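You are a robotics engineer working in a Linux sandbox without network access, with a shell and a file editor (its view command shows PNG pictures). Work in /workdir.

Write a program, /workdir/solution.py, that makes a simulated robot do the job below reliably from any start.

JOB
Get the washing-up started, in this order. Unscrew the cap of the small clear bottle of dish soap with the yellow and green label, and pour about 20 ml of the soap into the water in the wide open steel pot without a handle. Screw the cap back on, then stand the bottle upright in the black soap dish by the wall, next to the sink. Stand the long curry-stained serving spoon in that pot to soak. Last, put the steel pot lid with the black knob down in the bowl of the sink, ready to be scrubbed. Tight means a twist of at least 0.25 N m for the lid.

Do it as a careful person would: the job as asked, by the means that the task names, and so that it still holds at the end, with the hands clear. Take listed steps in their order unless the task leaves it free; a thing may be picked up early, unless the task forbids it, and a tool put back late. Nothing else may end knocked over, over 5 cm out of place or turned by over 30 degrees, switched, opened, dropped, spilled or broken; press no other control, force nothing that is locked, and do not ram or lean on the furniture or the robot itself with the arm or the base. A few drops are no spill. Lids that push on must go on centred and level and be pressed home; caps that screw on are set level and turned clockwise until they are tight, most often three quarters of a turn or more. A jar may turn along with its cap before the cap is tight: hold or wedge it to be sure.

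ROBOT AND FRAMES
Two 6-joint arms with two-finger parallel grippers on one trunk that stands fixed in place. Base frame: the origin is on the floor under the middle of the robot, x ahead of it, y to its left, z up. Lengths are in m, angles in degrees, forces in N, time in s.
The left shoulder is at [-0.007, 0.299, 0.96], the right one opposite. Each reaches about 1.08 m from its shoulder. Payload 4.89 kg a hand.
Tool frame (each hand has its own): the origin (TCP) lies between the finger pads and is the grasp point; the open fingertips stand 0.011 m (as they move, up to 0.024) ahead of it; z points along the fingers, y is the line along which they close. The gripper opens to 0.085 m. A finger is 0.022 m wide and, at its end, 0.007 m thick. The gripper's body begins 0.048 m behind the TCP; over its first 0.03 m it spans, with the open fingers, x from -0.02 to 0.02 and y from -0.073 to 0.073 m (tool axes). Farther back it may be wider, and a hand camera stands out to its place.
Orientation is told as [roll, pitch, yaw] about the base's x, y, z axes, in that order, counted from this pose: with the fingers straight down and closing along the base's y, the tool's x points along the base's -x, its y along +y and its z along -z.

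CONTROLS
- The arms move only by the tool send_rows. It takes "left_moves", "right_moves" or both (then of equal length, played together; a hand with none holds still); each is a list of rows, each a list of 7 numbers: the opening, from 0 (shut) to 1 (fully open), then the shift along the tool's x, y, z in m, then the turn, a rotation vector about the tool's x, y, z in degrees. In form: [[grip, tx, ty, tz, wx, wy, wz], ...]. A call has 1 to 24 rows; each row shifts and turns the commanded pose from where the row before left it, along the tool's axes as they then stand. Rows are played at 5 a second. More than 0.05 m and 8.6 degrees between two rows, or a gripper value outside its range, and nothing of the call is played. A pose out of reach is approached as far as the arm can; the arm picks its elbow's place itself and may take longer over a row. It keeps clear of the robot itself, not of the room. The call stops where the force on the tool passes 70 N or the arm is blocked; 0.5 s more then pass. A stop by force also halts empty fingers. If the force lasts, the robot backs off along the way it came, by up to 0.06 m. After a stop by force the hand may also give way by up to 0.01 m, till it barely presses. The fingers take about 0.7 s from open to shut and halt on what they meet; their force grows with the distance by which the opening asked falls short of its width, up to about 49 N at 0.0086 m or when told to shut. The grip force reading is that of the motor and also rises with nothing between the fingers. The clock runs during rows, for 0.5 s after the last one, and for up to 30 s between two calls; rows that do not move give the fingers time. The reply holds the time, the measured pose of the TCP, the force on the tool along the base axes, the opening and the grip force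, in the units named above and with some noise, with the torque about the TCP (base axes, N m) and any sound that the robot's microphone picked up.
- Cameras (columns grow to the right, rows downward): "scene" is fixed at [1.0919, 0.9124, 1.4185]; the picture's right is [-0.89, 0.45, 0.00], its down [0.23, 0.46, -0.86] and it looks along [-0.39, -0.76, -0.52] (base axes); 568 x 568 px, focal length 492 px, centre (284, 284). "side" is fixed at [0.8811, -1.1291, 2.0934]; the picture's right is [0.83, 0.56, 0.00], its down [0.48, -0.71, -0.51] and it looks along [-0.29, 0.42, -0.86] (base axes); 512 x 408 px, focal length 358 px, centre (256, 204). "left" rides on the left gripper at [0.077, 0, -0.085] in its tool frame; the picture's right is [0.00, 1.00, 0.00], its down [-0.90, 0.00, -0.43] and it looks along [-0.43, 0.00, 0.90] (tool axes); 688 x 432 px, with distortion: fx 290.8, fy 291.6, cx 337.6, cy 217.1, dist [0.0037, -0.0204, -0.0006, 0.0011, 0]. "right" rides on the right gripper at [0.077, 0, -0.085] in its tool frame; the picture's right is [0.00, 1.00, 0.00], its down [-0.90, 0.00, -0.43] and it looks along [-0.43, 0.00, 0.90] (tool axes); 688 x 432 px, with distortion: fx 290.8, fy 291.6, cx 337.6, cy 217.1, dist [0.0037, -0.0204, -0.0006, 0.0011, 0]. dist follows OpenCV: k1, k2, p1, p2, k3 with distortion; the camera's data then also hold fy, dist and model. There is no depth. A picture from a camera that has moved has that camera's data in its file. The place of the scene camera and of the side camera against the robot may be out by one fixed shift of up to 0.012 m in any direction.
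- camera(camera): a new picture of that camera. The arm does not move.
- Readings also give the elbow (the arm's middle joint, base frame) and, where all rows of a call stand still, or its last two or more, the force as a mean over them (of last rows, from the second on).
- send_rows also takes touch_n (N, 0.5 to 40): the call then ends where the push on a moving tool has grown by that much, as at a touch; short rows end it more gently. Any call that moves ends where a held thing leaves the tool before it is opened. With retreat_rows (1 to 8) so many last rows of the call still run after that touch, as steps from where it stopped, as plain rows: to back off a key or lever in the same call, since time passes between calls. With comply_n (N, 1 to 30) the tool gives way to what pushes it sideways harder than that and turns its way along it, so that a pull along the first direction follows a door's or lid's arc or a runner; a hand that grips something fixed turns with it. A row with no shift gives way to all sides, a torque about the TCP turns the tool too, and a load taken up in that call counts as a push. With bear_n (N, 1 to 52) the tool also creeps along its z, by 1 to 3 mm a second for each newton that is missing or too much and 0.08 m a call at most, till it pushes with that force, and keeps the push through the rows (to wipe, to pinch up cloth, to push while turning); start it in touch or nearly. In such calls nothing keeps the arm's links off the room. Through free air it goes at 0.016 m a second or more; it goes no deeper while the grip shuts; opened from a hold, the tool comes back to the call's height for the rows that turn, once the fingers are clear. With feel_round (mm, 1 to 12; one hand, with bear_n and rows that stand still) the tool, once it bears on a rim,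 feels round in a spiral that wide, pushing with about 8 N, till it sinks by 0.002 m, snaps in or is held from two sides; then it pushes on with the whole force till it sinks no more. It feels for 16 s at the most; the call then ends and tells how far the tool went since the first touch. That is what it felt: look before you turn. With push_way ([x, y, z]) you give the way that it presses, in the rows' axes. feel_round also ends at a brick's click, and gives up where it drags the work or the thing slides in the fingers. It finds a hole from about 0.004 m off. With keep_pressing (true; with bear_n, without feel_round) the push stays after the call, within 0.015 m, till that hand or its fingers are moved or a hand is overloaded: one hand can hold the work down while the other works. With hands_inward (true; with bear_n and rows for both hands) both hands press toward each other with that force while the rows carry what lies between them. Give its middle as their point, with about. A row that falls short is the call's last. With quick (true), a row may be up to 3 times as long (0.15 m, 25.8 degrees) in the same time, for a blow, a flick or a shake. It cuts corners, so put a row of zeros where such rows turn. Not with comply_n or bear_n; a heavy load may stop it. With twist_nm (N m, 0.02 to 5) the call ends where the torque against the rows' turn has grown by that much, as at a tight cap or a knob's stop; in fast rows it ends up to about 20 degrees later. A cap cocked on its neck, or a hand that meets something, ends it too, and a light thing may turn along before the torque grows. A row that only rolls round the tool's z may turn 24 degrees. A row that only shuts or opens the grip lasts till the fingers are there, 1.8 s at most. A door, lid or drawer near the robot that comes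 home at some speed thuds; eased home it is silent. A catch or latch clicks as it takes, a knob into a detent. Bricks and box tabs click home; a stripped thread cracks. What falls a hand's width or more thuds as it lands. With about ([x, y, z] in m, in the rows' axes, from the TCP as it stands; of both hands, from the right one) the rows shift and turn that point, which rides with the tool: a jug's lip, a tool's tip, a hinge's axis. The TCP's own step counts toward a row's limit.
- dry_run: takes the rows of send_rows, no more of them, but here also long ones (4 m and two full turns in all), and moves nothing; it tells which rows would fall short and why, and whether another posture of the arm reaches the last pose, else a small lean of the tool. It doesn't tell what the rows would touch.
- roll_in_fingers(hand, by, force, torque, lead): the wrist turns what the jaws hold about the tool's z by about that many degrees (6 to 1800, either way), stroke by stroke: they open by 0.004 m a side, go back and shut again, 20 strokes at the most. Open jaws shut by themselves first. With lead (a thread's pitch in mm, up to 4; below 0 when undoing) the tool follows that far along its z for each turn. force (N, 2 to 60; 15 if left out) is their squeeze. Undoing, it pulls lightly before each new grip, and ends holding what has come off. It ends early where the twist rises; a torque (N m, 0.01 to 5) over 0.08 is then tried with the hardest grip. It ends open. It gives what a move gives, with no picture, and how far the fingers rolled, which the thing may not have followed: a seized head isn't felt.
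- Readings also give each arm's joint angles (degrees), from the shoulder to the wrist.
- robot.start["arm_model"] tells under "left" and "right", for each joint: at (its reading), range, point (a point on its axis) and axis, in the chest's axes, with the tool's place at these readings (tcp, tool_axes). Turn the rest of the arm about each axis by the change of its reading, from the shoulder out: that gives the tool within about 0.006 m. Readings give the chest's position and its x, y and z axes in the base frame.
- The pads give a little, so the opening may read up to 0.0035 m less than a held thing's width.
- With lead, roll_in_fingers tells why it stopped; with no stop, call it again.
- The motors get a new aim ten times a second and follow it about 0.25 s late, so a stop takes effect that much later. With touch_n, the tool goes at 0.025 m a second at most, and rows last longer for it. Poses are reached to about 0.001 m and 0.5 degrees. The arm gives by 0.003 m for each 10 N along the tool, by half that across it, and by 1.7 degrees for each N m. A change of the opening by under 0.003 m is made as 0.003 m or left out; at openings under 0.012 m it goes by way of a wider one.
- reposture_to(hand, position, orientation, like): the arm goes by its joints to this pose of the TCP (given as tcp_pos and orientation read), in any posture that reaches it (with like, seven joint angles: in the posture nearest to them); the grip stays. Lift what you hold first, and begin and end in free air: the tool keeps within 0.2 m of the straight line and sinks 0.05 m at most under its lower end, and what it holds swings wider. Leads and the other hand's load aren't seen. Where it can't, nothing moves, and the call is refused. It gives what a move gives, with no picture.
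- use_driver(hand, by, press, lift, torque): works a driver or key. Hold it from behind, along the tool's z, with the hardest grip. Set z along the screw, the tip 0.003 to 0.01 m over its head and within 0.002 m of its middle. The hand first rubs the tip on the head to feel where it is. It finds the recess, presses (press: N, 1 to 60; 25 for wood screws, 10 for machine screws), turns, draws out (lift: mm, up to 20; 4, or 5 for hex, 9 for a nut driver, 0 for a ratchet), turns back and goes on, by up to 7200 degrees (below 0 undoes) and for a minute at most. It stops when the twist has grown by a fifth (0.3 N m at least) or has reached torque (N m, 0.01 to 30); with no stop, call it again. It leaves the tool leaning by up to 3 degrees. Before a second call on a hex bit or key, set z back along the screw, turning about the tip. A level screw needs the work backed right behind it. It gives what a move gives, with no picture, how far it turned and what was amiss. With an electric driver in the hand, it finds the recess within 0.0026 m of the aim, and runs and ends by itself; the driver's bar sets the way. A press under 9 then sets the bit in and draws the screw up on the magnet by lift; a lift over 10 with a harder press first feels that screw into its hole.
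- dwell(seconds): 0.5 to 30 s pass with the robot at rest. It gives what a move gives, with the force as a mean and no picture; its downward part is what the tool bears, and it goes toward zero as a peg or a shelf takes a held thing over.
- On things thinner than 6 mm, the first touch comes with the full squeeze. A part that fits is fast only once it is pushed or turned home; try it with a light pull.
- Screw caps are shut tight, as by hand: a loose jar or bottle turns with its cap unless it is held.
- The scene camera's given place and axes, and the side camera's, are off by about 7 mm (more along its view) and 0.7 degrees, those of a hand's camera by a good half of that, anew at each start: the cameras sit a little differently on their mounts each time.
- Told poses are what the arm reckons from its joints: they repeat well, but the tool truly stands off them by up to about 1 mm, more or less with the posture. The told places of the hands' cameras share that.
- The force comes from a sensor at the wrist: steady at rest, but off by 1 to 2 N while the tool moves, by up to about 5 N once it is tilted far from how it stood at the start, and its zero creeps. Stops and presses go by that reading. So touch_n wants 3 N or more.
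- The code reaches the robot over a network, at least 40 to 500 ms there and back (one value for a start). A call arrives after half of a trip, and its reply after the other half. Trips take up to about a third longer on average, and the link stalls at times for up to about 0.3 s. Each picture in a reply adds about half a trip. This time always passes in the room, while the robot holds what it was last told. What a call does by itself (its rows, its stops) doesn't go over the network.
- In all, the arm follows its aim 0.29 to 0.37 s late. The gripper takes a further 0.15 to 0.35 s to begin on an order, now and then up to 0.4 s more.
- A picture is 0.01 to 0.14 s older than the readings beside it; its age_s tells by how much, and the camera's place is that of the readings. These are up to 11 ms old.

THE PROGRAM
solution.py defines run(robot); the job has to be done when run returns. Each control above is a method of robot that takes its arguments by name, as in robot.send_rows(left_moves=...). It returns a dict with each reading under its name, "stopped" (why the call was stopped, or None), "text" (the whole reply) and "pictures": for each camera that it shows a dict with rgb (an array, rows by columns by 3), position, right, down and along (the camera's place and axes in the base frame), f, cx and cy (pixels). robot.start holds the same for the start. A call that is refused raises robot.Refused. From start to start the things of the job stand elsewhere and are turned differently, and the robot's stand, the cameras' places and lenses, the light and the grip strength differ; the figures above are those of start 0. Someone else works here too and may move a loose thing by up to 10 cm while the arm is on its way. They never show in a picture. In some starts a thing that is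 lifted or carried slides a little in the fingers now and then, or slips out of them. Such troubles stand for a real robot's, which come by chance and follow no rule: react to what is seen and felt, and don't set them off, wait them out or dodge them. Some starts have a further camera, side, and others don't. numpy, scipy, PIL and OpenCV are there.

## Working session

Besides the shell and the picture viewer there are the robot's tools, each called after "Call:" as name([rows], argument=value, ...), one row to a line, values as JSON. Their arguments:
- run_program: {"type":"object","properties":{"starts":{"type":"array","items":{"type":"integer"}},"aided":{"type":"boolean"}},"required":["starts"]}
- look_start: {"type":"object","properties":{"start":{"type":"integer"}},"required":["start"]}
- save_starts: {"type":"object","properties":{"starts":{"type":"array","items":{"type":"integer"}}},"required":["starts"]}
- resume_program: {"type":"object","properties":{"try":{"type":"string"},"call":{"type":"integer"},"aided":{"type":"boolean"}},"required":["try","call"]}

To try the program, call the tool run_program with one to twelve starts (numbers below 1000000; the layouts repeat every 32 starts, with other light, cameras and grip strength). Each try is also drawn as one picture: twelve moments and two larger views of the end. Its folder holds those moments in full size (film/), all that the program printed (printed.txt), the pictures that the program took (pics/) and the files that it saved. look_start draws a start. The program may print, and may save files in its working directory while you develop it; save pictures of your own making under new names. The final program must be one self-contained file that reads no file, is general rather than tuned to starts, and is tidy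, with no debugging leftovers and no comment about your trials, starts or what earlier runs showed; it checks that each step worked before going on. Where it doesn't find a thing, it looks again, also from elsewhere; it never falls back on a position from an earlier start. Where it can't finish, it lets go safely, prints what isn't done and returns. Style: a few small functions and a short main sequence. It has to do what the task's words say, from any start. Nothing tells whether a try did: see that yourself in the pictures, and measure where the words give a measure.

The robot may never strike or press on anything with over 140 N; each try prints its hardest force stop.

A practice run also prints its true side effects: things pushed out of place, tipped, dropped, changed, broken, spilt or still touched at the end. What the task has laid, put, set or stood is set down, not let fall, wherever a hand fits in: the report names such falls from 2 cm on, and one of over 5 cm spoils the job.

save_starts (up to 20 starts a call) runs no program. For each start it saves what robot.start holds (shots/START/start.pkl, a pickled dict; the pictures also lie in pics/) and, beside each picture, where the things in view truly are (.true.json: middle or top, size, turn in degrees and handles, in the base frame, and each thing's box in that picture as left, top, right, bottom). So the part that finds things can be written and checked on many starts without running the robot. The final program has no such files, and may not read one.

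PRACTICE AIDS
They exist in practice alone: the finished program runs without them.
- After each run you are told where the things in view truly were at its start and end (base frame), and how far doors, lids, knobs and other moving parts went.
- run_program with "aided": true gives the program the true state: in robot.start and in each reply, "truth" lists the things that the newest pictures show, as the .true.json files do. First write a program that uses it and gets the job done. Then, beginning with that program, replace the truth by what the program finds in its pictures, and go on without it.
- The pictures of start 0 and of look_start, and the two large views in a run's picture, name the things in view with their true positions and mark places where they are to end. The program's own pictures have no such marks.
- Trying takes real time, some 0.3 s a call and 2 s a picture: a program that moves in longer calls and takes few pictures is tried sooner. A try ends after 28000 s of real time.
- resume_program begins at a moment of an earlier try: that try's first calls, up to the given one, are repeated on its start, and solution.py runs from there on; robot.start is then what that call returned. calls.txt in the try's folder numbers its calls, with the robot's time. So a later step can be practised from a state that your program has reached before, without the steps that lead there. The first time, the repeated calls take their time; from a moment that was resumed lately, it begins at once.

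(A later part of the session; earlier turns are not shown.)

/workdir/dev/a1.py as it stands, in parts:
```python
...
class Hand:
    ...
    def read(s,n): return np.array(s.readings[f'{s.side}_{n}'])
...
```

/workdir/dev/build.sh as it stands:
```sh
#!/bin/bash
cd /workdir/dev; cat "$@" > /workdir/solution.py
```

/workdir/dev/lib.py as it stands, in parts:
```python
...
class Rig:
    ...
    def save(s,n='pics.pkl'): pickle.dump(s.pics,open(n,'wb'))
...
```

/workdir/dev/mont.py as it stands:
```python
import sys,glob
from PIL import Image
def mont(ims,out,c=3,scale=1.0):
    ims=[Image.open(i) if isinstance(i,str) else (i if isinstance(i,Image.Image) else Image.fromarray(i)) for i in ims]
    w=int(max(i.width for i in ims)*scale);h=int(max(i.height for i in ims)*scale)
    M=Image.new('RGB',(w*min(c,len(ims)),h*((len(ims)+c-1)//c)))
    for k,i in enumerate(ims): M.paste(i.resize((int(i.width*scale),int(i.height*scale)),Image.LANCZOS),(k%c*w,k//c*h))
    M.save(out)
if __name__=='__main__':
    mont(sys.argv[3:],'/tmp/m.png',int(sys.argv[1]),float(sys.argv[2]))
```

Call:
run_program(starts=[13,2,7,27,28,29], aided=true)

```text
start 13: the program ran to its end; ended at 111 s after 54 calls; force stops 0; side effects: none; picture: runs/027_start13/film.png
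truly, at the start (base frame, m): dish soap bottle middle [0.889, -0.242, 0.93], turned 158.0 degrees; rice pot middle [0.796, 0.115, 0.902], turned 167.0 degrees; black soap dish top [0.604, -1.284, 0.854], turned 180.0 degrees; serving spoon middle [0.778, 0.49, 0.861], turned -155.0 degrees; rice pot top [0.796, 0.115, 0.854], turned 167.0 degrees; pot lid middle [0.769, -0.956, 0.878], turned 125.0 degrees; sink top [0.19, -1.1, 0.68], turned 180.0 degrees
truly, at the end (base frame, m): dish soap bottle middle [0.889, -0.242, 0.93], turned 158.0 degrees; rice pot middle [0.796, 0.115, 0.902], turned 167.0 degrees; black soap dish top [0.604, -1.284, 0.854], turned 180.0 degrees; serving spoon middle [0.823, 0.14, 0.924], turned -138.0 degrees; rice pot top [0.796, 0.115, 0.854], turned 167.0 degrees; pot lid middle [0.769, -0.956, 0.878], turned 125.0 degrees; sink top [0.19, -1.1, 0.68], turned 180.0 degrees
truly, parts that move: dial turns from 0 (shut) to 355 (open) degrees: 0 at the start, 0 to 0 on the way, 0 at the end; hob front left knob turns from 0 (shut) to 160 (open) degrees: 0 at the start, 0 to 0 on the way, 0 at the end; kettle switch turns from 0 (shut) to 14 (open) degrees: 0 at the start, 0 to 0 on the way, 0 at the end; hob back right knob turns from 0 (shut) to 160 (open) degrees: 0 at the start, 0 to 0 on the way, 0 at the end; kettle lid turns from 0 (shut) to 82 (open) degrees: -0 at the start, -0 to -0 on the way, -0 at the end; top drawer slides from 0 (shut) to 475 (open) mm: 0 at the start, 0 to 0 on the way, 0 at the end; right pot cupboard door turns from 0 (shut) to 108 (open) degrees: 0 at the start, 0 to 0 on the way, 0 at the end; second drawer slides from 0 (shut) to 475 (open) mm: 0 at the start, 0 to 0 on the way, 0 at the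 end
! laid
! take across=True

start 2: the program ran to its end; ended at 51 s after 25 calls; force stops 0; side effects: none; picture: runs/027_start2/film.png
truly, at the start (base frame, m): dish soap bottle middle [0.742, 0.015, 0.93], turned 139.0 degrees; rice pot middle [0.781, 0.256, 0.902], turned 99.0 degrees; black soap dish top [0.555, -1.234, 0.854], turned 180.0 degrees; serving spoon middle [0.712, 0.546, 0.861], turned 122.0 degrees; rice pot top [0.781, 0.256, 0.854], turned 99.0 degrees; pot lid middle [0.51, -0.87, 0.878], turned -101.0 degrees; sink top [0.14, -1.05, 0.68], turned -180.0 degrees
truly, at the end (base frame, m): dish soap bottle middle [0.742, 0.015, 0.93], turned 139.0 degrees; rice pot middle [0.781, 0.256, 0.902], turned 99.0 degrees; black soap dish top [0.555, -1.234, 0.854], turned 180.0 degrees; serving spoon middle [0.819, 0.225, 0.927], turned 131.0 degrees; rice pot top [0.781, 0.256, 0.854], turned 99.0 degrees; pot lid middle [0.51, -0.87, 0.878], turned -101.0 degrees; sink top [0.14, -1.05, 0.68], turned -180.0 degrees
truly, parts that move: dial turns from 0 (shut) to 355 (open) degrees: 0 at the start, 0 to 0 on the way, 0 at the end; hob front left knob turns from 0 (shut) to 160 (open) degrees: 0 at the start, 0 to 0 on the way, 0 at the end; kettle switch turns from 0 (shut) to 14 (open) degrees: 0 at the start, 0 to 0 on the way, 0 at the end; hob back right knob turns from 0 (shut) to 160 (open) degrees: 0 at the start, 0 to 0 on the way, 0 at the end; hob back left knob turns from 0 (shut) to 160 (open) degrees: 0 at the start, 0 to 0 on the way, 0 at the end; right pot cupboard door turns from 0 (shut) to 108 (open) degrees: 0 at the start, 0 to 0 on the way, 0 at the end; top drawer slides from 0 (shut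) to 475 (open) mm: 0 at the start, 0 to 0 on the way, 0 at the end
! laid

start 7: the program ran to its end; ended at 65 s after 27 calls; force stops 0; side effects: none; picture: runs/027_start7/film.png
truly, at the start (base frame, m): dish soap bottle middle [0.812, -0.07, 0.93], turned 112.0 degrees; rice pot middle [0.853, 0.11, 0.902], turned 1.0 degrees; black soap dish top [0.604, -1.284, 0.854], turned 180.0 degrees; serving spoon middle [0.77, 0.334, 0.861], turned 167.0 degrees; rice pot top [0.853, 0.11, 0.854], turned 1.0 degrees; pot lid middle [0.682, -0.915, 0.878], turned -107.0 degrees; sink top [0.19, -1.1, 0.68], turned 180.0 degrees
truly, at the end (base frame, m): dish soap bottle middle [0.812, -0.07, 0.93], turned 112.0 degrees; rice pot middle [0.853, 0.11, 0.902], turned 1.0 degrees; black soap dish top [0.604, -1.284, 0.854], turned 180.0 degrees; serving spoon middle [0.805, 0.081, 0.93], turned 43.0 degrees; rice pot top [0.853, 0.11, 0.854], turned 1.0 degrees; pot lid middle [0.682, -0.915, 0.878], turned -107.0 degrees; sink top [0.19, -1.1, 0.68], turned 180.0 degrees
truly, parts that move: dial turns from 0 (shut) to 355 (open) degrees: 0 at the start, 0 to 0 on the way, 0 at the end; kettle switch turns from 0 (shut) to 14 (open) degrees: 0 at the start, 0 to 0 on the way, 0 at the end; top drawer slides from 0 (shut) to 475 (open) mm: 0 at the start, 0 to 0 on the way, 0 at the end; second drawer slides from 0 (shut) to 475 (open) mm: 0 at the start, 0 to 0 on the way, 0 at the end
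! laid

start 27: the program ran to its end; ended at 92 s after 45 calls; force stops 0; side effects: none; picture: runs/027_start27/film.png
truly, at the start (base frame, m): dish soap bottle middle [0.802, -0.204, 0.93], turned 20.0 degrees; rice pot middle [0.729, 0.151, 0.902], turned -84.0 degrees; black soap dish top [0.554, -1.284, 0.854], turned 180.0 degrees; serving spoon middle [0.708, 0.522, 0.861], turned 141.0 degrees; rice pot top [0.729, 0.151, 0.854], turned -84.0 degrees; pot lid middle [0.634, -0.928, 0.878], turned -32.0 degrees
truly, at the end (base frame, m): dish soap bottle middle [0.802, -0.204, 0.93], turned 20.0 degrees; rice pot middle [0.729, 0.151, 0.902], turned -84.0 degrees; black soap dish top [0.554, -1.284, 0.854], turned 180.0 degrees; serving spoon middle [0.75, 0.097, 0.93], turned 114.0 degrees; rice pot top [0.729, 0.151, 0.854], turned -84.0 degrees; pot lid middle [0.634, -0.928, 0.878], turned -32.0 degrees
truly, parts that move: dial turns from 0 (shut) to 355 (open) degrees: 0 at the start, 0 to 0 on the way, 0 at the end; hob front left knob turns from 0 (shut) to 160 (open) degrees: 0 at the start, 0 to 0 on the way, 0 at the end; hob back left knob turns from 0 (shut) to 160 (open) degrees: 0 at the start, 0 to 0 on the way, 0 at the end; kettle switch turns from 0 (shut) to 14 (open) degrees: 0 at the start, 0 to 0 on the way, 0 at the end; hob back right knob turns from 0 (shut) to 160 (open) degrees: 0 at the start, 0 to 0 on the way, 0 at the end; right pot cupboard door turns from 0 (shut) to 108 (open) degrees: 0 at the start, 0 to 0 on the way, 0 at the end; second drawer slides from 0 (shut) to 475 (open) mm: 0 at the start, 0 to 0 on the way, 0 at the end
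! dropped at 0.76
! take across=False

start 28: the program ran to its end; ended at 143 s after 63 calls; force stops 0; side effects: none; picture: runs/027_start28/film.png
truly, at the start (base frame, m): dish soap bottle middle [0.828, -0.002, 0.93], turned 165.0 degrees; rice pot middle [0.831, 0.194, 0.902], turned 0.0 degrees; black soap dish top [0.555, -1.184, 0.854], turned 180.0 degrees; serving spoon middle [0.709, 0.569, 0.861], turned 90.0 degrees; rice pot top [0.831, 0.194, 0.854], turned 0.0 degrees; pot lid middle [0.626, -0.773, 0.878], turned -88.0 degrees
truly, at the end (base frame, m): dish soap bottle middle [0.828, -0.002, 0.93], turned 165.0 degrees; rice pot middle [0.831, 0.194, 0.902], turned 0.0 degrees; black soap dish top [0.555, -1.184, 0.854], turned 180.0 degrees; serving spoon middle [0.76, 0.336, 0.923], turned 110.0 degrees; rice pot top [0.831, 0.194, 0.854], turned 0.0 degrees; pot lid middle [0.626, -0.773, 0.878], turned -88.0 degrees; sponge middle [0.955, 0.39, 0.866]; lid middle [0.828, -0.002, 1.002], turned 165.0 degrees; checked wiping cloth middle [0.955, 0.55, 0.853], its own corners [[1.027, 0.62, 0.851], [1.021, 0.621, 0.853], [1.02, 0.619, 0.854], [1.024, 0.614, 0.856]], 26% lying open; dishwash paste tub middle [1.008, 0.145, 0.868], turned 180.0 degrees; sink plug middle [1.085, 0.295, 0.863], turned 180.0 degrees; top drawer middle [0.89, 0.252, 0.694], slid to 0.0 (shut 0.0, open 0.475); kettle switch middle [1.059, 0.577, 0.888], turned to 0.0 degrees (shut 0.0, open 14.0); dial middle [0.91, 0.695, 0.898], turned to 0.0 degrees (shut 0.0, open 355.0); kitchen timer middle [0.91, 0.695, 0.867], turned -90.0 degrees; tea tumbler middle [1.025, 0.025, 0.901], turned 180.0 degrees
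truly, parts that move: dial turns from 0 (shut) to 355 (open) degrees: 0 at the start, 0 to 0 on the way, 0 at the end; hob front left knob turns from 0 (shut) to 160 (open) degrees: 0 at the start, 0 to 0 on the way, 0 at the end; kettle switch turns from 0 (shut) to 14 (open) degrees: 0 at the start, 0 to 0 on the way, 0 at the end; hob back left knob turns from 0 (shut) to 160 (open) degrees: 0 at the start, 0 to 0 on the way, 0 at the end; top drawer slides from 0 (shut) to 475 (open) mm: 0 at the start, 0 to 0 on the way, 0 at the end; hob back right knob turns from 0 (shut) to 160 (open) degrees: 0 at the start, 0 to 0 on the way, 0 at the end; right pot cupboard door turns from 0 (shut) to 108 (open) degrees: 0 at the start, 0 to 0 on the way, 0 at the end; kettle lid turns from 0 (shut) to 82 (open) degrees: -0 at the start, -0 to -0 on the way, -0 at the end
! dropped at 0.78
! take across=False
!Missing('the spoon could not be found or taken') in ['persist', 'soak_spoon', 'logged', 'take_spoon', 'take', 'sightings']

start 29: the program ran to its end; ended at 54 s after 25 calls; force stops 0; side effects: none; picture: runs/027_start29/film.png
truly, at the start (base frame, m): dish soap bottle middle [0.799, -0.102, 0.93], turned 7.0 degrees; rice pot middle [0.695, 0.063, 0.902], turned 88.0 degrees; black soap dish top [0.555, -1.284, 0.854], turned 180.0 degrees; serving spoon middle [0.719, 0.363, 0.861], turned 174.0 degrees; rice pot top [0.695, 0.063, 0.854], turned 88.0 degrees; pot lid middle [0.746, -1.036, 0.878], turned 84.0 degrees; sink top [0.14, -1.1, 0.68], turned -180.0 degrees
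truly, at the end (base frame, m): dish soap bottle middle [0.799, -0.102, 0.93], turned 7.0 degrees; rice pot middle [0.695, 0.063, 0.902], turned 88.0 degrees; black soap dish top [0.555, -1.284, 0.854], turned 180.0 degrees; serving spoon middle [0.691, 0.008, 0.929], turned 86.0 degrees; rice pot top [0.695, 0.063, 0.854], turned 88.0 degrees; pot lid middle [0.746, -1.036, 0.878], turned 84.0 degrees; sink top [0.14, -1.1, 0.68], turned -180.0 degrees
truly, parts that move: dial turns from 0 (shut) to 355 (open) degrees: 0 at the start, 0 to 0 on the way, 0 at the end; kettle switch turns from 0 (shut) to 14 (open) degrees: 0 at the start, 0 to 0 on the way, 0 at the end; top drawer slides from 0 (shut) to 475 (open) mm: 0 at the start, 0 to 0 on the way, 0 at the end; hob front left knob turns from 0 (shut) to 160 (open) degrees: 0 at the start, 0 to 0 on the way, 0 at the end; second drawer slides from 0 (shut) to 475 (open) mm: 0 at the start, 0 to 0 on the way, 0 at the end
! laid
```

```bash
cd /workdir/dev; ./build.sh a7.py; cd ..; md5sum solution.py; wc -l solution.py; python3 -c "import ast;ast.parse(open('solution.py').read())"; grep -n "print(\|open(\|truth" solution.py
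```

```text
1d0f41f7bd7f297fcb9c6ff1f7958699  solution.py
725 solution.py
623:            print(f"Poured {full - level:.0f} ml of soap.")
724:            print(f"Not done: {'; '.join(name for name, _ in steps[done:])} ({trouble}).")
```

Call:
run_program(starts=[146,148,151,153,154,155,156,157,163,165,184,191], aided=false)

```text
start 146: the program ran to its end; ended at 388 s after 161 calls; force stops 0; side effects: none; picture: runs/028_start146/film.png
truly, at the start (base frame, m): dish soap bottle middle [0.817, 0.055, 0.93], turned -48.0 degrees; rice pot middle [0.712, 0.239, 0.902], turned -161.0 degrees; black soap dish top [0.555, -1.184, 0.854], turned 180.0 degrees; serving spoon middle [0.695, 0.596, 0.861], turned 33.0 degrees; pot lid middle [0.695, -0.916, 0.878], turned -168.0 degrees
truly, at the end (base frame, m): dish soap bottle middle [0.493, -1.179, 0.934], turned -81.0 degrees; rice pot middle [0.712, 0.239, 0.902], turned -161.0 degrees; black soap dish top [0.555, -1.184, 0.854], turned -180.0 degrees; serving spoon middle [0.745, 0.19, 0.93], turned 121.0 degrees; rice pot top [0.712, 0.239, 0.854], turned -161.0 degrees; pot lid middle [0.134, -0.986, 0.708], turned 144.0 degrees; left tap handle middle [0.211, -1.181, 1.093], turned to 0.0 degrees (shut 0.0, open 90.0); right tap handle middle [0.069, -1.181, 1.093], turned to 0.0 degrees (shut 0.0, open 90.0); lid middle [0.493, -1.179, 1.007], turned -149.0 degrees
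truly, parts that move: sink wall socket switch turns from -7 (shut) to 7 (open) degrees: -7 at the start, -7 to -7 on the way, -7 at the end; left tap handle turns from 0 (shut) to 90 (open) degrees: 0 at the start, 0 to 0 on the way, 0 at the end; tap spout turns from 0 (shut) to -75 (open) degrees: 0 at the start, 0 to 0 on the way, 0 at the end; right tap handle turns from 0 (shut) to 90 (open) degrees: 0 at the start, 0 to 0 on the way, 0 at the end; dial turns from 0 (shut) to 355 (open) degrees: 0 at the start, 0 to 0 on the way, 0 at the end; hob front left knob turns from 0 (shut) to 160 (open) degrees: 0 at the start, 0 to 0 on the way, 0 at the end; hob back left knob turns from 0 (shut) to 160 (open) degrees: 0 at the start, 0 to 0 on the way, 0 at the end; stop cock knob turns from 0 (shut) to 180 (open) degrees: 180 at the start, 180 to 180 on the way, 180 at the end
Poured 20 ml of soap.

start 148: the program ran to its end; ended at 382 s after 153 calls; force stops 0; side effects: none; picture: runs/028_start148/film.png
truly, at the start (base frame, m): dish soap bottle middle [0.656, -0.106, 0.93], turned -23.0 degrees; rice pot middle [0.728, 0.083, 0.902], turned -97.0 degrees; black soap dish top [0.555, -1.334, 0.854], turned 180.0 degrees; serving spoon middle [0.714, 0.465, 0.861], turned -112.0 degrees; rice pot top [0.728, 0.083, 0.854], turned -97.0 degrees; pot lid middle [0.519, -0.931, 0.878], turned -97.0 degrees; sink top [0.14, -1.15, 0.68], turned -180.0 degrees; lid middle [0.656, -0.106, 1.002], turned -23.0 degrees
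truly, at the end (base frame, m): dish soap bottle middle [0.498, -1.324, 0.934], turned -83.0 degrees; rice pot middle [0.728, 0.083, 0.902], turned -97.0 degrees; black soap dish top [0.555, -1.334, 0.854], turned 180.0 degrees; serving spoon middle [0.774, 0.12, 0.931], turned -143.0 degrees; rice pot top [0.728, 0.083, 0.854], turned -97.0 degrees; pot lid middle [0.138, -1.138, 0.708], turned -132.0 degrees; left tap handle middle [0.211, -1.331, 1.093], turned to 0.0 degrees (shut 0.0, open 90.0); right tap handle middle [0.069, -1.331, 1.093], turned to 0.0 degrees (shut 0.0, open 90.0); tap spout middle [0.14, -1.332, 1.223], turned to 0.0 degrees (shut 0.0, open -75.0); lid middle [0.498, -1.324, 1.007], turned -120.0 degrees
truly, parts that move: left tap handle turns from 0 (shut) to 90 (open) degrees: 0 at the start, 0 to 0 on the way, 0 at the end; sink wall socket switch turns from -7 (shut) to 7 (open) degrees: -7 at the start, -7 to -7 on the way, -7 at the end; tap spout turns from 0 (shut) to -75 (open) degrees: 0 at the start, 0 to 0 on the way, 0 at the end; right tap handle turns from 0 (shut) to 90 (open) degrees: 0 at the start, 0 to 0 on the way, 0 at the end; dial turns from 0 (shut) to 355 (open) degrees: 0 at the start, 0 to 0 on the way, 0 at the end; hob front left knob turns from 0 (shut) to 160 (open) degrees: 0 at the start, 0 to 0 on the way, 0 at the end; kettle switch turns from 0 (shut) to 14 (open) degrees: 0 at the start, 0 to 0 on the way, 0 at the end; stop cock knob turns from 0 (shut) to 180 (open) degrees: 180 at the start, 180 to 180 on the way, 180 at the end
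Poured 20 ml of soap.

start 151: the program ran to its end; ended at 372 s after 154 calls; force stops 0; side effects: none; picture: runs/028_start151/film.png
truly, at the start (base frame, m): dish soap bottle middle [0.727, -0.135, 0.93], turned -24.0 degrees; rice pot middle [0.719, 0.05, 0.902], turned 87.0 degrees; black soap dish top [0.554, -1.334, 0.854], turned 180.0 degrees; serving spoon middle [0.698, 0.263, 0.861], turned -176.0 degrees; rice pot top [0.719, 0.05, 0.854], turned 87.0 degrees; pot lid middle [0.597, -1.088, 0.878], turned 1.0 degrees; sink top [0.14, -1.15, 0.68], turned 180.0 degrees
truly, at the end (base frame, m): dish soap bottle middle [0.496, -1.324, 0.934], turned -84.0 degrees; rice pot middle [0.719, 0.05, 0.902], turned 87.0 degrees; black soap dish top [0.554, -1.334, 0.854], turned 180.0 degrees; serving spoon middle [0.765, 0.073, 0.928], turned -142.0 degrees; rice pot top [0.719, 0.05, 0.854], turned 87.0 degrees; pot lid middle [0.134, -1.134, 0.708], turned -34.0 degrees; sink top [0.14, -1.15, 0.68], turned 180.0 degrees; left tap handle middle [0.21, -1.331, 1.093], turned to 0.0 degrees (shut 0.0, open 90.0); right tap handle middle [0.068, -1.331, 1.093], turned to 0.0 degrees (shut 0.0, open 90.0); tap spout middle [0.139, -1.332, 1.223], turned to 0.0 degrees (shut 0.0, open -75.0); lid middle [0.496, -1.324, 1.007], turned -108.0 degrees
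truly, parts that move: left tap handle turns from 0 (shut) to 90 (open) degrees: 0 at the start, 0 to 0 on the way, 0 at the end; sink wall socket switch turns from -7 (shut) to 7 (open) degrees: -7 at the start, -7 to -7 on the way, -7 at the end; tap spout turns from 0 (shut) to -75 (open) degrees: 0 at the start, 0 to 0 on the way, 0 at the end; right tap handle turns from 0 (shut) to 90 (open) degrees: 0 at the start, 0 to 0 on the way, 0 at the end; dial turns from 0 (shut) to 355 (open) degrees: 0 at the start, 0 to 0 on the way, 0 at the end; stop cock knob turns from 0 (shut) to 180 (open) degrees: 180 at the start, 180 to 180 on the way, 180 at the end
Poured 20 ml of soap.

start 153: the program ran to its end; ended at 478 s after 177 calls; force stops 0; side effects: none; picture: runs/028_start153/film.png
truly, at the start (base frame, m): dish soap bottle middle [0.91, -0.22, 0.93], turned 70.0 degrees; rice pot middle [0.736, 0.095, 0.902], turned 174.0 degrees; black soap dish top [0.605, -1.234, 0.854], turned 180.0 degrees; serving spoon middle [0.843, 0.474, 0.861], turned 108.0 degrees; rice pot top [0.736, 0.095, 0.854], turned 174.0 degrees; pot lid middle [0.622, -0.887, 0.878], turned 64.0 degrees; sink top [0.19, -1.05, 0.68], turned -180.0 degrees
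truly, at the end (base frame, m): dish soap bottle middle [0.539, -1.227, 0.934], turned -80.0 degrees; rice pot middle [0.736, 0.095, 0.902], turned 174.0 degrees; black soap dish top [0.605, -1.234, 0.854], turned 180.0 degrees; serving spoon middle [0.768, 0.045, 0.931], turned 111.0 degrees; rice pot top [0.736, 0.095, 0.854], turned 174.0 degrees; pot lid middle [0.186, -1.036, 0.708], turned 23.0 degrees; sink top [0.19, -1.05, 0.68], turned -180.0 degrees; tap spout middle [0.19, -1.232, 1.223], turned to 0.0 degrees (shut 0.0, open -75.0); lid middle [0.539, -1.227, 1.007], turned 172.0 degrees
truly, parts that move: left tap handle turns from 0 (shut) to 90 (open) degrees: 0 at the start, 0 to 0 on the way, 0 at the end; tap spout turns from 0 (shut) to -75 (open) degrees: 0 at the start, 0 to 0 on the way, 0 at the end; sink wall socket switch turns from -7 (shut) to 7 (open) degrees: -7 at the start, -7 to -7 on the way, -7 at the end; right tap handle turns from 0 (shut) to 90 (open) degrees: 0 at the start, 0 to 0 on the way, 0 at the end; dial turns from 0 (shut) to 355 (open) degrees: 0 at the start, 0 to 0 on the way, 0 at the end; kettle switch turns from 0 (shut) to 14 (open) degrees: 0 at the start, 0 to 0 on the way, 0 at the end; hob front left knob turns from 0 (shut) to 160 (open) degrees: 0 at the start, 0 to 0 on the way, 0 at the end; stop cock knob turns from 0 (shut) to 180 (open) degrees: 180 at the start, 180 to 180 on the way, 180 at the end
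Poured 20 ml of soap.

start 154: the program ran to its end; ended at 385 s after 155 calls; force stops 0; side effects: none; picture: runs/028_start154/film.png
truly, at the start (base frame, m): dish soap bottle middle [0.832, -0.033, 0.93], turned 100.0 degrees; rice pot middle [0.864, 0.135, 0.902], turned 81.0 degrees; black soap dish top [0.604, -1.234, 0.854], turned 180.0 degrees; serving spoon middle [0.818, 0.504, 0.861], turned 100.0 degrees; rice pot top [0.864, 0.135, 0.854], turned 81.0 degrees; pot lid middle [0.563, -0.922, 0.878], turned -19.0 degrees
truly, at the end (base frame, m): dish soap bottle middle [0.545, -1.228, 0.934], turned -79.0 degrees; rice pot middle [0.864, 0.135, 0.902], turned 81.0 degrees; black soap dish top [0.604, -1.234, 0.854], turned 180.0 degrees; serving spoon middle [0.882, 0.091, 0.927], turned 114.0 degrees; rice pot top [0.864, 0.135, 0.854], turned 81.0 degrees; pot lid middle [0.185, -1.039, 0.708], turned -54.0 degrees; tap spout middle [0.189, -1.232, 1.223], turned to 0.0 degrees (shut 0.0, open -75.0); lid middle [0.545, -1.228, 1.007], turned -171.0 degrees
truly, parts that move: tap spout turns from 0 (shut) to -75 (open) degrees: 0 at the start, 0 to 0 on the way, 0 at the end; sink wall socket switch turns from -7 (shut) to 7 (open) degrees: -7 at the start, -7 to -7 on the way, -7 at the end; right tap handle turns from 0 (shut) to 90 (open) degrees: 0 at the start, 0 to 0 on the way, 0 at the end; left tap handle turns from 0 (shut) to 90 (open) degrees: 0 at the start, 0 to 0 on the way, 0 at the end; dial turns from 0 (shut) to 355 (open) degrees: 0 at the start, 0 to 0 on the way, 0 at the end; hob front left knob turns from 0 (shut) to 160 (open) degrees: 0 at the start, 0 to 0 on the way, 0 at the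 end; kettle switch turns from 0 (shut) to 14 (open) degrees: 0 at the start, 0 to 0 on the way, 0 at the end; stop cock knob turns from 0 (shut) to 180 (open) degrees: 180 at the start, 180 to 180 on the way, 180 at the end
Poured 19 ml of soap.

start 155: the program ran to its end; ended at 402 s after 153 calls; force stops 0; side effects: none; picture: runs/028_start155/film.png
truly, at the start (base frame, m): dish soap bottle middle [0.802, -0.204, 0.93], turned 20.0 degrees; rice pot middle [0.729, 0.151, 0.902], turned -84.0 degrees; black soap dish top [0.554, -1.284, 0.854], turned 180.0 degrees; serving spoon middle [0.708, 0.522, 0.861], turned 141.0 degrees; rice pot top [0.729, 0.151, 0.854], turned -84.0 degrees; pot lid middle [0.634, -0.928, 0.878], turned -32.0 degrees; sink top [0.14, -1.1, 0.68], turned 180.0 degrees
truly, at the end (base frame, m): dish soap bottle middle [0.497, -1.275, 0.934], turned -83.0 degrees; rice pot middle [0.729, 0.151, 0.902], turned -84.0 degrees; black soap dish top [0.554, -1.284, 0.854], turned 180.0 degrees; serving spoon middle [0.747, 0.099, 0.929], turned 115.0 degrees; rice pot top [0.729, 0.151, 0.854], turned -84.0 degrees; pot lid middle [0.141, -1.088, 0.708], turned -75.0 degrees; left tap handle middle [0.21, -1.281, 1.093], turned to 0.0 degrees (shut 0.0, open 90.0); lid middle [0.497, -1.275, 1.007], turned -66.0 degrees
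truly, parts that move: left tap handle turns from 0 (shut) to 90 (open) degrees: 0 at the start, 0 to 0 on the way, 0 at the end; sink wall socket switch turns from -7 (shut) to 7 (open) degrees: -7 at the start, -7 to -7 on the way, -7 at the end; tap spout turns from 0 (shut) to -75 (open) degrees: 0 at the start, 0 to 0 on the way, 0 at the end; right tap handle turns from 0 (shut) to 90 (open) degrees: 0 at the start, 0 to 0 on the way, 0 at the end; dial turns from 0 (shut) to 355 (open) degrees: 0 at the start, 0 to 0 on the way, 0 at the end; hob front left knob turns from 0 (shut) to 160 (open) degrees: 0 at the start, 0 to 0 on the way, 0 at the end; hob back left knob turns from 0 (shut) to 160 (open) degrees: 0 at the start, 0 to 0 on the way, 0 at the end; stop cock knob turns from 0 (shut) to 180 (open) degrees: 180 at the start, 180 to 180 on the way, 180 at the end
Poured 21 ml of soap.

start 156: the program ran to its end; ended at 403 s after 168 calls; force stops 0; side effects: none; picture: runs/028_start156/film.png
truly, at the start (base frame, m): dish soap bottle middle [0.828, -0.002, 0.93], turned 165.0 degrees; rice pot middle [0.831, 0.194, 0.902], turned 0.0 degrees; black soap dish top [0.555, -1.184, 0.854], turned 180.0 degrees; serving spoon middle [0.709, 0.569, 0.861], turned 90.0 degrees; rice pot top [0.831, 0.194, 0.854], turned 0.0 degrees; pot lid middle [0.626, -0.773, 0.878], turned -88.0 degrees
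truly, at the end (base frame, m): dish soap bottle middle [0.498, -1.182, 0.934], turned -81.0 degrees; rice pot middle [0.831, 0.194, 0.902], turned 0.0 degrees; black soap dish top [0.555, -1.184, 0.854], turned -180.0 degrees; serving spoon middle [0.855, 0.145, 0.929], turned 119.0 degrees; rice pot top [0.831, 0.194, 0.854], turned 0.0 degrees; pot lid middle [0.133, -0.989, 0.708], turned -147.0 degrees; left tap handle middle [0.211, -1.181, 1.093], turned to 0.0 degrees (shut 0.0, open 90.0); tap spout middle [0.14, -1.182, 1.223], turned to 0.0 degrees (shut 0.0, open -75.0); right tap handle middle [0.069, -1.181, 1.093], turned to 0.0 degrees (shut 0.0, open 90.0); lid middle [0.498, -1.182, 1.007], turned -119.0 degrees
truly, parts that move: sink wall socket switch turns from -7 (shut) to 7 (open) degrees: -7 at the start, -7 to -7 on the way, -7 at the end; left tap handle turns from 0 (shut) to 90 (open) degrees: 0 at the start, 0 to 0 on the way, 0 at the end; tap spout turns from 0 (shut) to -75 (open) degrees: 0 at the start, 0 to 0 on the way, 0 at the end; right tap handle turns from 0 (shut) to 90 (open) degrees: 0 at the start, 0 to 0 on the way, 0 at the end; dial turns from 0 (shut) to 355 (open) degrees: 0 at the start, 0 to 0 on the way, 0 at the end; hob front left knob turns from 0 (shut) to 160 (open) degrees: 0 at the start, 0 to 0 on the way, 0 at the end; kettle switch turns from 0 (shut) to 14 (open) degrees: 0 at the start, 0 to 0 on the way, 0 at the end; stop cock knob turns from 0 (shut) to 180 (open) degrees: 180 at the start, 180 to 180 on the way, 180 at the end
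Poured 21 ml of soap.

start 157: the program ran to its end; ended at 391 s after 164 calls; force stops 0; side effects: none; picture: runs/028_start157/film.png
truly, at the start (base frame, m): dish soap bottle middle [0.799, -0.102, 0.93], turned 7.0 degrees; rice pot middle [0.695, 0.063, 0.902], turned 88.0 degrees; black soap dish top [0.554, -1.284, 0.854], turned 180.0 degrees; serving spoon middle [0.719, 0.363, 0.861], turned 174.0 degrees; rice pot top [0.695, 0.063, 0.854], turned 88.0 degrees; pot lid middle [0.746, -1.036, 0.878], turned 84.0 degrees; sink top [0.14, -1.1, 0.68], turned 180.0 degrees
truly, at the end (base frame, m): dish soap bottle middle [0.493, -1.276, 0.934], turned -83.0 degrees; rice pot middle [0.695, 0.063, 0.902], turned 88.0 degrees; black soap dish top [0.554, -1.284, 0.854], turned 180.0 degrees; serving spoon middle [0.718, 0.015, 0.928], turned 108.0 degrees; rice pot top [0.695, 0.063, 0.854], turned 88.0 degrees; pot lid middle [0.14, -1.088, 0.708], turned 38.0 degrees; sink top [0.14, -1.1, 0.68], turned 180.0 degrees; left tap handle middle [0.21, -1.281, 1.093], turned to 0.0 degrees (shut 0.0, open 90.0); tap spout middle [0.139, -1.282, 1.223], turned to 0.0 degrees (shut 0.0, open -75.0); right tap handle middle [0.068, -1.281, 1.093], turned to 0.0 degrees (shut 0.0, open 90.0); lid middle [0.493, -1.276, 1.007], turned -90.0 degrees
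truly, parts that move: left tap handle turns from 0 (shut) to 90 (open) degrees: 0 at the start, 0 to 0 on the way, 0 at the end; sink wall socket switch turns from -7 (shut) to 7 (open) degrees: -7 at the start, -7 to -7 on the way, -7 at the end; tap spout turns from 0 (shut) to -75 (open) degrees: 0 at the start, 0 to 0 on the way, 0 at the end; right tap handle turns from 0 (shut) to 90 (open) degrees: 0 at the start, 0 to 0 on the way, 0 at the end; dial turns from 0 (shut) to 355 (open) degrees: 0 at the start, 0 to 0 on the way, 0 at the end; stop cock knob turns from 0 (shut) to 180 (open) degrees: 180 at the start, 180 to 180 on the way, 180 at the end
Poured 22 ml of soap.

start 163: the program ran to its end; ended at 458 s after 159 calls; force stops 0; side effects: none; picture: runs/028_start163/film.png
truly, at the start (base frame, m): dish soap bottle middle [0.88, -0.226, 0.93], turned -113.0 degrees; rice pot middle [0.782, 0.157, 0.902], turned -39.0 degrees; black soap dish top [0.604, -1.284, 0.854], turned 180.0 degrees; serving spoon middle [0.751, 0.421, 0.861], turned -170.0 degrees; rice pot top [0.782, 0.157, 0.854], turned -39.0 degrees; pot lid middle [0.694, -0.894, 0.878], turned 38.0 degrees
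truly, at the end (base frame, m): dish soap bottle middle [0.542, -1.275, 0.934], turned -81.0 degrees; rice pot middle [0.782, 0.157, 0.902], turned -39.0 degrees; black soap dish top [0.604, -1.284, 0.854], turned 180.0 degrees; serving spoon middle [0.801, 0.108, 0.928], turned 131.0 degrees; rice pot top [0.782, 0.157, 0.854], turned -39.0 degrees; pot lid middle [0.185, -1.091, 0.708], turned -11.0 degrees; sink top [0.19, -1.1, 0.68], turned 180.0 degrees; left tap handle middle [0.26, -1.281, 1.093], turned to 0.0 degrees (shut 0.0, open 90.0); right tap handle middle [0.118, -1.281, 1.093], turned to 0.0 degrees (shut 0.0, open 90.0); tap spout middle [0.189, -1.282, 1.223], turned to 0.0 degrees (shut 0.0, open -75.0); lid middle [0.542, -1.275, 1.007], turned 172.0 degrees
truly, parts that move: left tap handle turns from 0 (shut) to 90 (open) degrees: 0 at the start, 0 to 0 on the way, 0 at the end; tap spout turns from 0 (shut) to -75 (open) degrees: 0 at the start, 0 to 0 on the way, 0 at the end; sink wall socket switch turns from -7 (shut) to 7 (open) degrees: -7 at the start, -7 to -7 on the way, -7 at the end; right tap handle turns from 0 (shut) to 90 (open) degrees: 0 at the start, 0 to 0 on the way, 0 at the end; dial turns from 0 (shut) to 355 (open) degrees: 0 at the start, 0 to 0 on the way, 0 at the end; hob front left knob turns from 0 (shut) to 160 (open) degrees: 0 at the start, 0 to 0 on the way, 0 at the end; kettle switch turns from 0 (shut) to 14 (open) degrees: 0 at the start, 0 to 0 on the way, 0 at the end; stop cock knob turns from 0 (shut) to 180 (open) degrees: 180 at the start, 180 to 180 on the way, 180 at the end
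Poured 20 ml of soap.

start 165: the program ran to its end; ended at 513 s after 192 calls; force stops 0; side effects: none; picture: runs/028_start165/film.png
truly, at the start (base frame, m): dish soap bottle middle [0.947, 0.148, 0.93], turned -25.0 degrees; rice pot middle [0.747, 0.166, 0.902], turned -104.0 degrees; black soap dish top [0.605, -1.234, 0.854], turned 180.0 degrees; serving spoon middle [0.753, 0.597, 0.861], turned 142.0 degrees; rice pot top [0.747, 0.166, 0.854], turned -104.0 degrees; pot lid middle [0.674, -0.936, 0.878], turned 42.0 degrees; sink top [0.19, -1.05, 0.68], turned -180.0 degrees
truly, at the end (base frame, m): dish soap bottle middle [0.548, -1.224, 0.934], turned -79.0 degrees; rice pot middle [0.747, 0.166, 0.902], turned -104.0 degrees; black soap dish top [0.605, -1.234, 0.854], turned 180.0 degrees; serving spoon middle [0.776, 0.119, 0.929], turned 114.0 degrees; rice pot top [0.747, 0.166, 0.854], turned -104.0 degrees; pot lid middle [0.191, -1.036, 0.708], turned 6.0 degrees; left tap handle middle [0.261, -1.231, 1.093], turned to 0.0 degrees (shut 0.0, open 90.0); right tap handle middle [0.119, -1.231, 1.093], turned to 0.0 degrees (shut 0.0, open 90.0); tap spout middle [0.19, -1.232, 1.223], turned to 0.0 degrees (shut 0.0, open -75.0); lid middle [0.548, -1.224, 1.007], turned -128.0 degrees
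truly, parts that move: spray bottle trigger turns from 0 (shut) to 20 (open) degrees: -0 at the start, -0 to -0 on the way, -0 at the end; soap dispenser pump slides from 0 (shut) to 13 (open) mm: -0 at the start, -0 to -0 on the way, -0 at the end; left tap handle turns from 0 (shut) to 90 (open) degrees: 0 at the start, 0 to 0 on the way, 0 at the end; tap spout turns from 0 (shut) to -75 (open) degrees: 0 at the start, 0 to 0 on the way, 0 at the end; sink wall socket switch turns from -7 (shut) to 7 (open) degrees: -7 at the start, -7 to -7 on the way, -7 at the end; right tap handle turns from 0 (shut) to 90 (open) degrees: 0 at the start, 0 to 0 on the way, 0 at the end; dial turns from 0 (shut) to 355 (open) degrees: 0 at the start, 0 to 0 on the way, 0 at the end; hob front left knob turns from 0 (shut) to 160 (open) degrees: 0 at the start, 0 to 0 on the way, 0 at the end
Poured 21 ml of soap.

start 184: the program ran to its end; ended at 387 s after 158 calls; force stops 0; side effects: none; picture: runs/028_start184/film.png
truly, at the start (base frame, m): dish soap bottle middle [0.911, -0.035, 0.93], turned -61.0 degrees; rice pot middle [0.819, 0.19, 0.902], turned -174.0 degrees; black soap dish top [0.604, -1.284, 0.854], turned 180.0 degrees; serving spoon middle [0.791, 0.394, 0.861], turned -7.0 degrees; rice pot top [0.819, 0.19, 0.854], turned -174.0 degrees; pot lid middle [0.796, -0.917, 0.878], turned -175.0 degrees; sink top [0.19, -1.1, 0.68], turned 180.0 degrees
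truly, at the end (base frame, m): dish soap bottle middle [0.544, -1.274, 0.934], turned -71.0 degrees; rice pot middle [0.819, 0.19, 0.902], turned -174.0 degrees; black soap dish top [0.604, -1.284, 0.854], turned 180.0 degrees; serving spoon middle [0.855, 0.231, 0.929], turned -132.0 degrees; rice pot top [0.819, 0.19, 0.854], turned -174.0 degrees; pot lid middle [0.186, -1.088, 0.708], turned 141.0 degrees; sink top [0.19, -1.1, 0.68], turned 180.0 degrees; left tap handle middle [0.26, -1.281, 1.093], turned to 0.0 degrees (shut 0.0, open 90.0); tap spout middle [0.189, -1.282, 1.223], turned to 0.0 degrees (shut 0.0, open -75.0); right tap handle middle [0.118, -1.281, 1.093], turned to 0.0 degrees (shut 0.0, open 90.0); lid middle [0.544, -1.274, 1.007], turned -145.0 degrees
truly, parts that move: left tap handle turns from 0 (shut) to 90 (open) degrees: 0 at the start, 0 to 0 on the way, 0 at the end; tap spout turns from 0 (shut) to -75 (open) degrees: 0 at the start, 0 to 0 on the way, 0 at the end; sink wall socket switch turns from -7 (shut) to 7 (open) degrees: -7 at the start, -7 to -7 on the way, -7 at the end; right tap handle turns from 0 (shut) to 90 (open) degrees: 0 at the start, 0 to 0 on the way, 0 at the end; dial turns from 0 (shut) to 355 (open) degrees: 0 at the start, 0 to 0 on the way, 0 at the end; kettle switch turns from 0 (shut) to 14 (open) degrees: 0 at the start, 0 to 0 on the way, 0 at the end; stop cock knob turns from 0 (shut) to 180 (open) degrees: 180 at the start, 180 to 180 on the way, 180 at the end
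Poured 21 ml of soap.

start 191: the program ran to its end; ended at 423 s after 155 calls; force stops 0; side effects: none; picture: runs/028_start191/film.png
truly, at the start (base frame, m): dish soap bottle middle [0.781, -0.215, 0.93], turned -59.0 degrees; rice pot middle [0.745, 0.154, 0.902], turned 136.0 degrees; black soap dish top [0.554, -1.284, 0.854], turned 180.0 degrees; serving spoon middle [0.806, 0.546, 0.861], turned 101.0 degrees; rice pot top [0.745, 0.154, 0.854], turned 136.0 degrees; pot lid middle [0.718, -0.859, 0.878], turned -9.0 degrees
truly, at the end (base frame, m): dish soap bottle middle [0.493, -1.276, 0.934], turned -83.0 degrees; rice pot middle [0.745, 0.154, 0.902], turned 136.0 degrees; black soap dish top [0.554, -1.284, 0.854], turned 180.0 degrees; serving spoon middle [0.759, 0.107, 0.927], turned 115.0 degrees; rice pot top [0.745, 0.154, 0.854], turned 136.0 degrees; pot lid middle [0.136, -1.089, 0.708], turned -60.0 degrees; left tap handle middle [0.21, -1.281, 1.093], turned to 0.0 degrees (shut 0.0, open 90.0); right tap handle middle [0.068, -1.281, 1.093], turned to 0.0 degrees (shut 0.0, open 90.0); tap spout middle [0.139, -1.282, 1.223], turned to 0.0 degrees (shut 0.0, open -75.0); lid middle [0.493, -1.276, 1.007], turned -145.0 degrees
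truly, parts that move: left tap handle turns from 0 (shut) to 90 (open) degrees: 0 at the start, 0 to 0 on the way, 0 at the end; sink wall socket switch turns from -7 (shut) to 7 (open) degrees: -7 at the start, -7 to -7 on the way, -7 at the end; tap spout turns from 0 (shut) to -75 (open) degrees: 0 at the start, 0 to 0 on the way, 0 at the end; right tap handle turns from 0 (shut) to 90 (open) degrees: 0 at the start, 0 to 0 on the way, 0 at the end; dial turns from 0 (shut) to 355 (open) degrees: 0 at the start, 0 to 0 on the way, 0 at the end; hob front left knob turns from 0 (shut) to 160 (open) degrees: 0 at the start, 0 to 0 on the way, 0 at the end; hob back left knob turns from 0 (shut) to 160 (open) degrees: 0 at the start, 0 to 0 on the way, 0 at the end; kettle switch turns from 0 (shut) to 14 (open) degrees: 0 at the start, 0 to 0 on the way, 0 at the end
Poured 23 ml of soap.
```

```bash
cd /workdir; cp solution.py dev/final_a7.py; S="146 148 151 153 154 155 156 157 163 165 184 191"; for s in $S; do echo -n "$s "; awk '{printf "%s", ($4=="send_rows"?"s":($4=="camera"?"C":($4=="dwell"?"D":($4=="roll_in_fingers"?"R":"?"))))}' runs/028_start$s/calls.txt | python3 -c "import sys,re;print(re.sub(r's{3,}',lambda m:str(len(m.group())),sys.stdin.read()))"; done; python3 - <<'E'
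from PIL import Image, ImageDraw
import glob
S=(146,148,151,153,154,155,156,157,163,165,184,191)
M=Image.new('RGB',(1560,4*175))
for k,s in enumerate(S):
    d=f'runs/028_start{s}/pics/'
    L=sorted(glob.glob(d+'*_left.png')); R=sorted(glob.glob(d+'*_right.png'))
    # the confirming look at the dish is the last right picture before the spoon's first look
    nums=lambda fs:[int(f.split('/')[-1][:3]) for f in fs]
    ln,rn=nums(L),nums(R)
    before=max(n for n in rn if n<ln[-1]); 
    ims=[R[rn.index(before)],L[-1],R[-1]]
    for j,f in enumerate(ims):
        im=Image.open(f).crop((170,0,510,340)).resize((172,172),Image.LANCZOS)
        M.paste(im,(k%3*520+j*172,k//3*175))
    ImageDraw.Draw(M).text((k%3*520+3,k//3*175+3),str(s),fill=(255,255,0))
M.save('/tmp/ends.png')
E
```

```text
146 sCsCssCssCsCsC13C3CsCsCsCsC4CssRssC4CsDssD7C4C4R11CsCsCsC6C8CsCsCCsCsCsC4C9CssCsCsCsC11Cs
148 sCsCssCssCsCsC13C3C4CssRssC4CsDssD7C4C4R11CsCsCsC6C8CsCsCCsCsCsC4C9CssCsCsCsC11Cs
151 sCsCssCssCsCsC13C3C4CssRssC4CsDssD7C4C5R11CsCsCsC6C8CsCsCCsCsCsC4C9CssCsCsCsC11Cs
153 sCsCssCsCssCsCsC13C3CsC4CssRssC4CsDssD7C5CsDssD7C4C5R11CsCsCsC6C8CsCsCCsCsCsC4C9CssCsCsCsC11Cs
154 sCsCssCssCsCsC13C3CsC4CssRssC4CsDssD7C4C4R11CsCsCsC6C8CsCsCCsCsCsC4C9CssCsCsCsC11Cs
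155 sCsCssCssCsCsC13C3C4CssRssC4CsDssD7C4C4R11CsCsCsC6C8CsCsCCsCsCsC4C9CssCsCsCsC11Cs
156 sCsCssCssCsCsC13C3CsCsC4CssRssC4CsDssD7C4C5R11CsCsCsC6C8CsCsCCsCsCsC3CsCsCsC4C9CssCsCsCsC11Cs
157 sCsCssCssCsCsC13C3C4CssRssC4CsDssD7C4C4R11CsCsCsC6C8CsCsCCsCsCsC4C10CssCsCsCsC3CsCsCsC11Cs
163 sCsCssCsCssCsCsC13C3CsC4CssRssC4CsDssD7C4C5R11CsCsCsC6C8CsCsCCsCsCssC4C9CssCsCsCsC11Cs
165 sCsCssCsCsCssCsCsC13CsCsC13C3CsCsC4CssRssC4CsDssD7C4C4R11CsCsCsC6C8CsCsCCsCsCsC4C9CssCsCsCsC6CsCsCsC11Cs
184 sCsCssCsCssCsCsC13C3CsC4CssRssC4CsDssD7C4C4R11CsCsCsC6C8CsCsCCsCsCsC4C10CssCsCsCsC11Cs
191 sCsCssCssCsCsC13C3CsC4CssRssC4CsDssD7C4C4R11CsCsCsC6C8CsCsCCsCsCsC4C9CssCsCsCsC11Cs
```

View /tmp/ends.png

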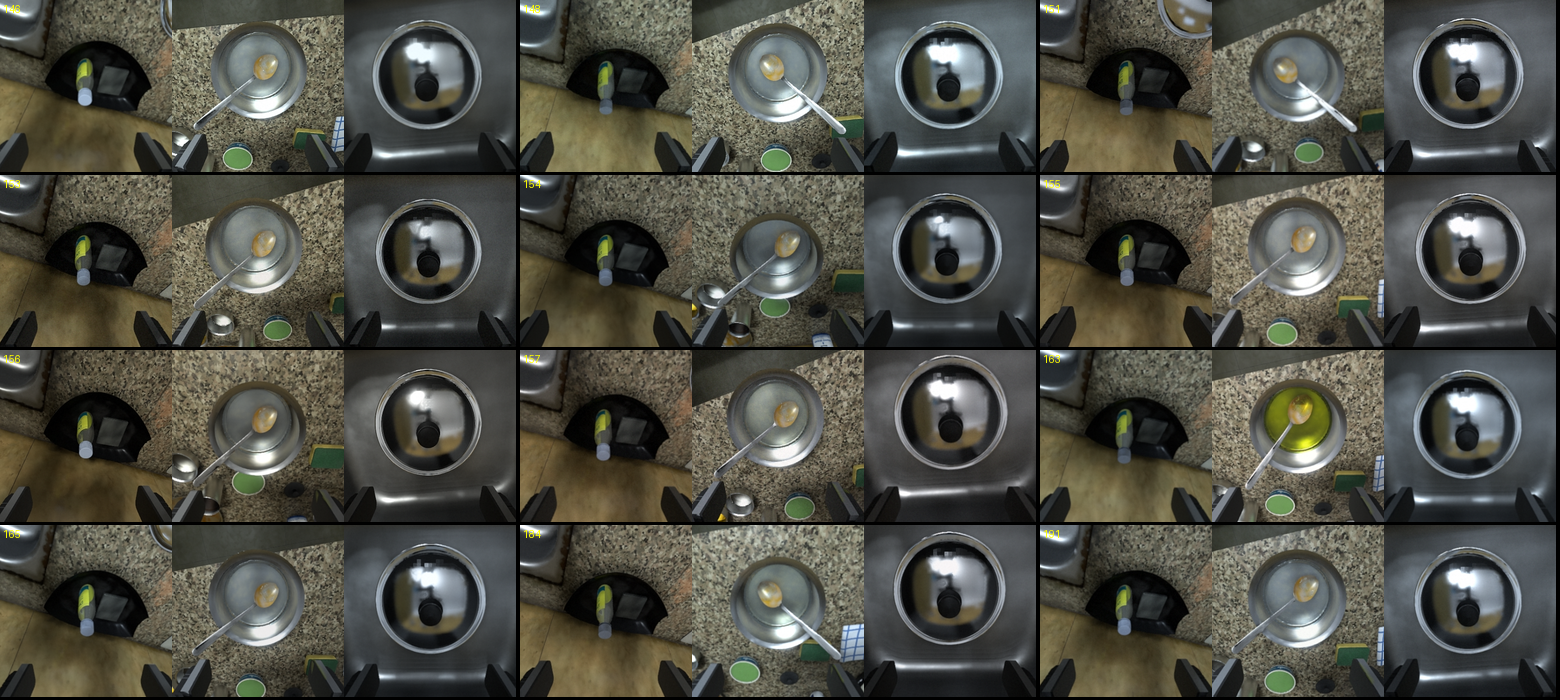

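```bash
cd /workdir; python3 - <<'E'
import glob,sys
sys.path.insert(0,'dev')
from mont import mont
L=sorted(glob.glob('runs/028_start156/pics/*_left.png')); a=L[-8:-4]
R=sorted(glob.glob('runs/028_start157/pics/*_right.png')); b=R[-7:-3]
R=sorted(glob.glob('runs/028_start165/pics/*_right.png')); c=[R[-8],R[-6],R[-5],R[-4]]
print([f[-13:] for f in a+b+c])
mont(a+b+c,'/tmp/m.png',4,0.5)
E
tail -32 runs/028_start165/calls.txt | head -16 | tr '\n' ';'; md5sum solution.py
```

```text
['/145_left.png', '/147_left.png', '/151_left.png', '/154_left.png', '168_right.png', '171_right.png', '175_right.png', '177_right.png', '198_right.png', '203_right.png', '210_right.png', '212_right.png']
161 439.1 s send_rows;162 439.4 s camera;163 442.7 s send_rows;164 443.1 s camera;165 447.9 s send_rows;166 448.2 s camera;167 450.5 s send_rows;168 452.4 s send_rows;169 454.6 s send_rows;170 456.7 s send_rows;171 458.4 s send_rows;172 463.1 s send_rows;173 463.4 s camera;174 468.1 s send_rows;175 468.5 s camera;176 471.1 s send_rows;1d0f41f7bd7f297fcb9c6ff1f7958699  solution.py
```

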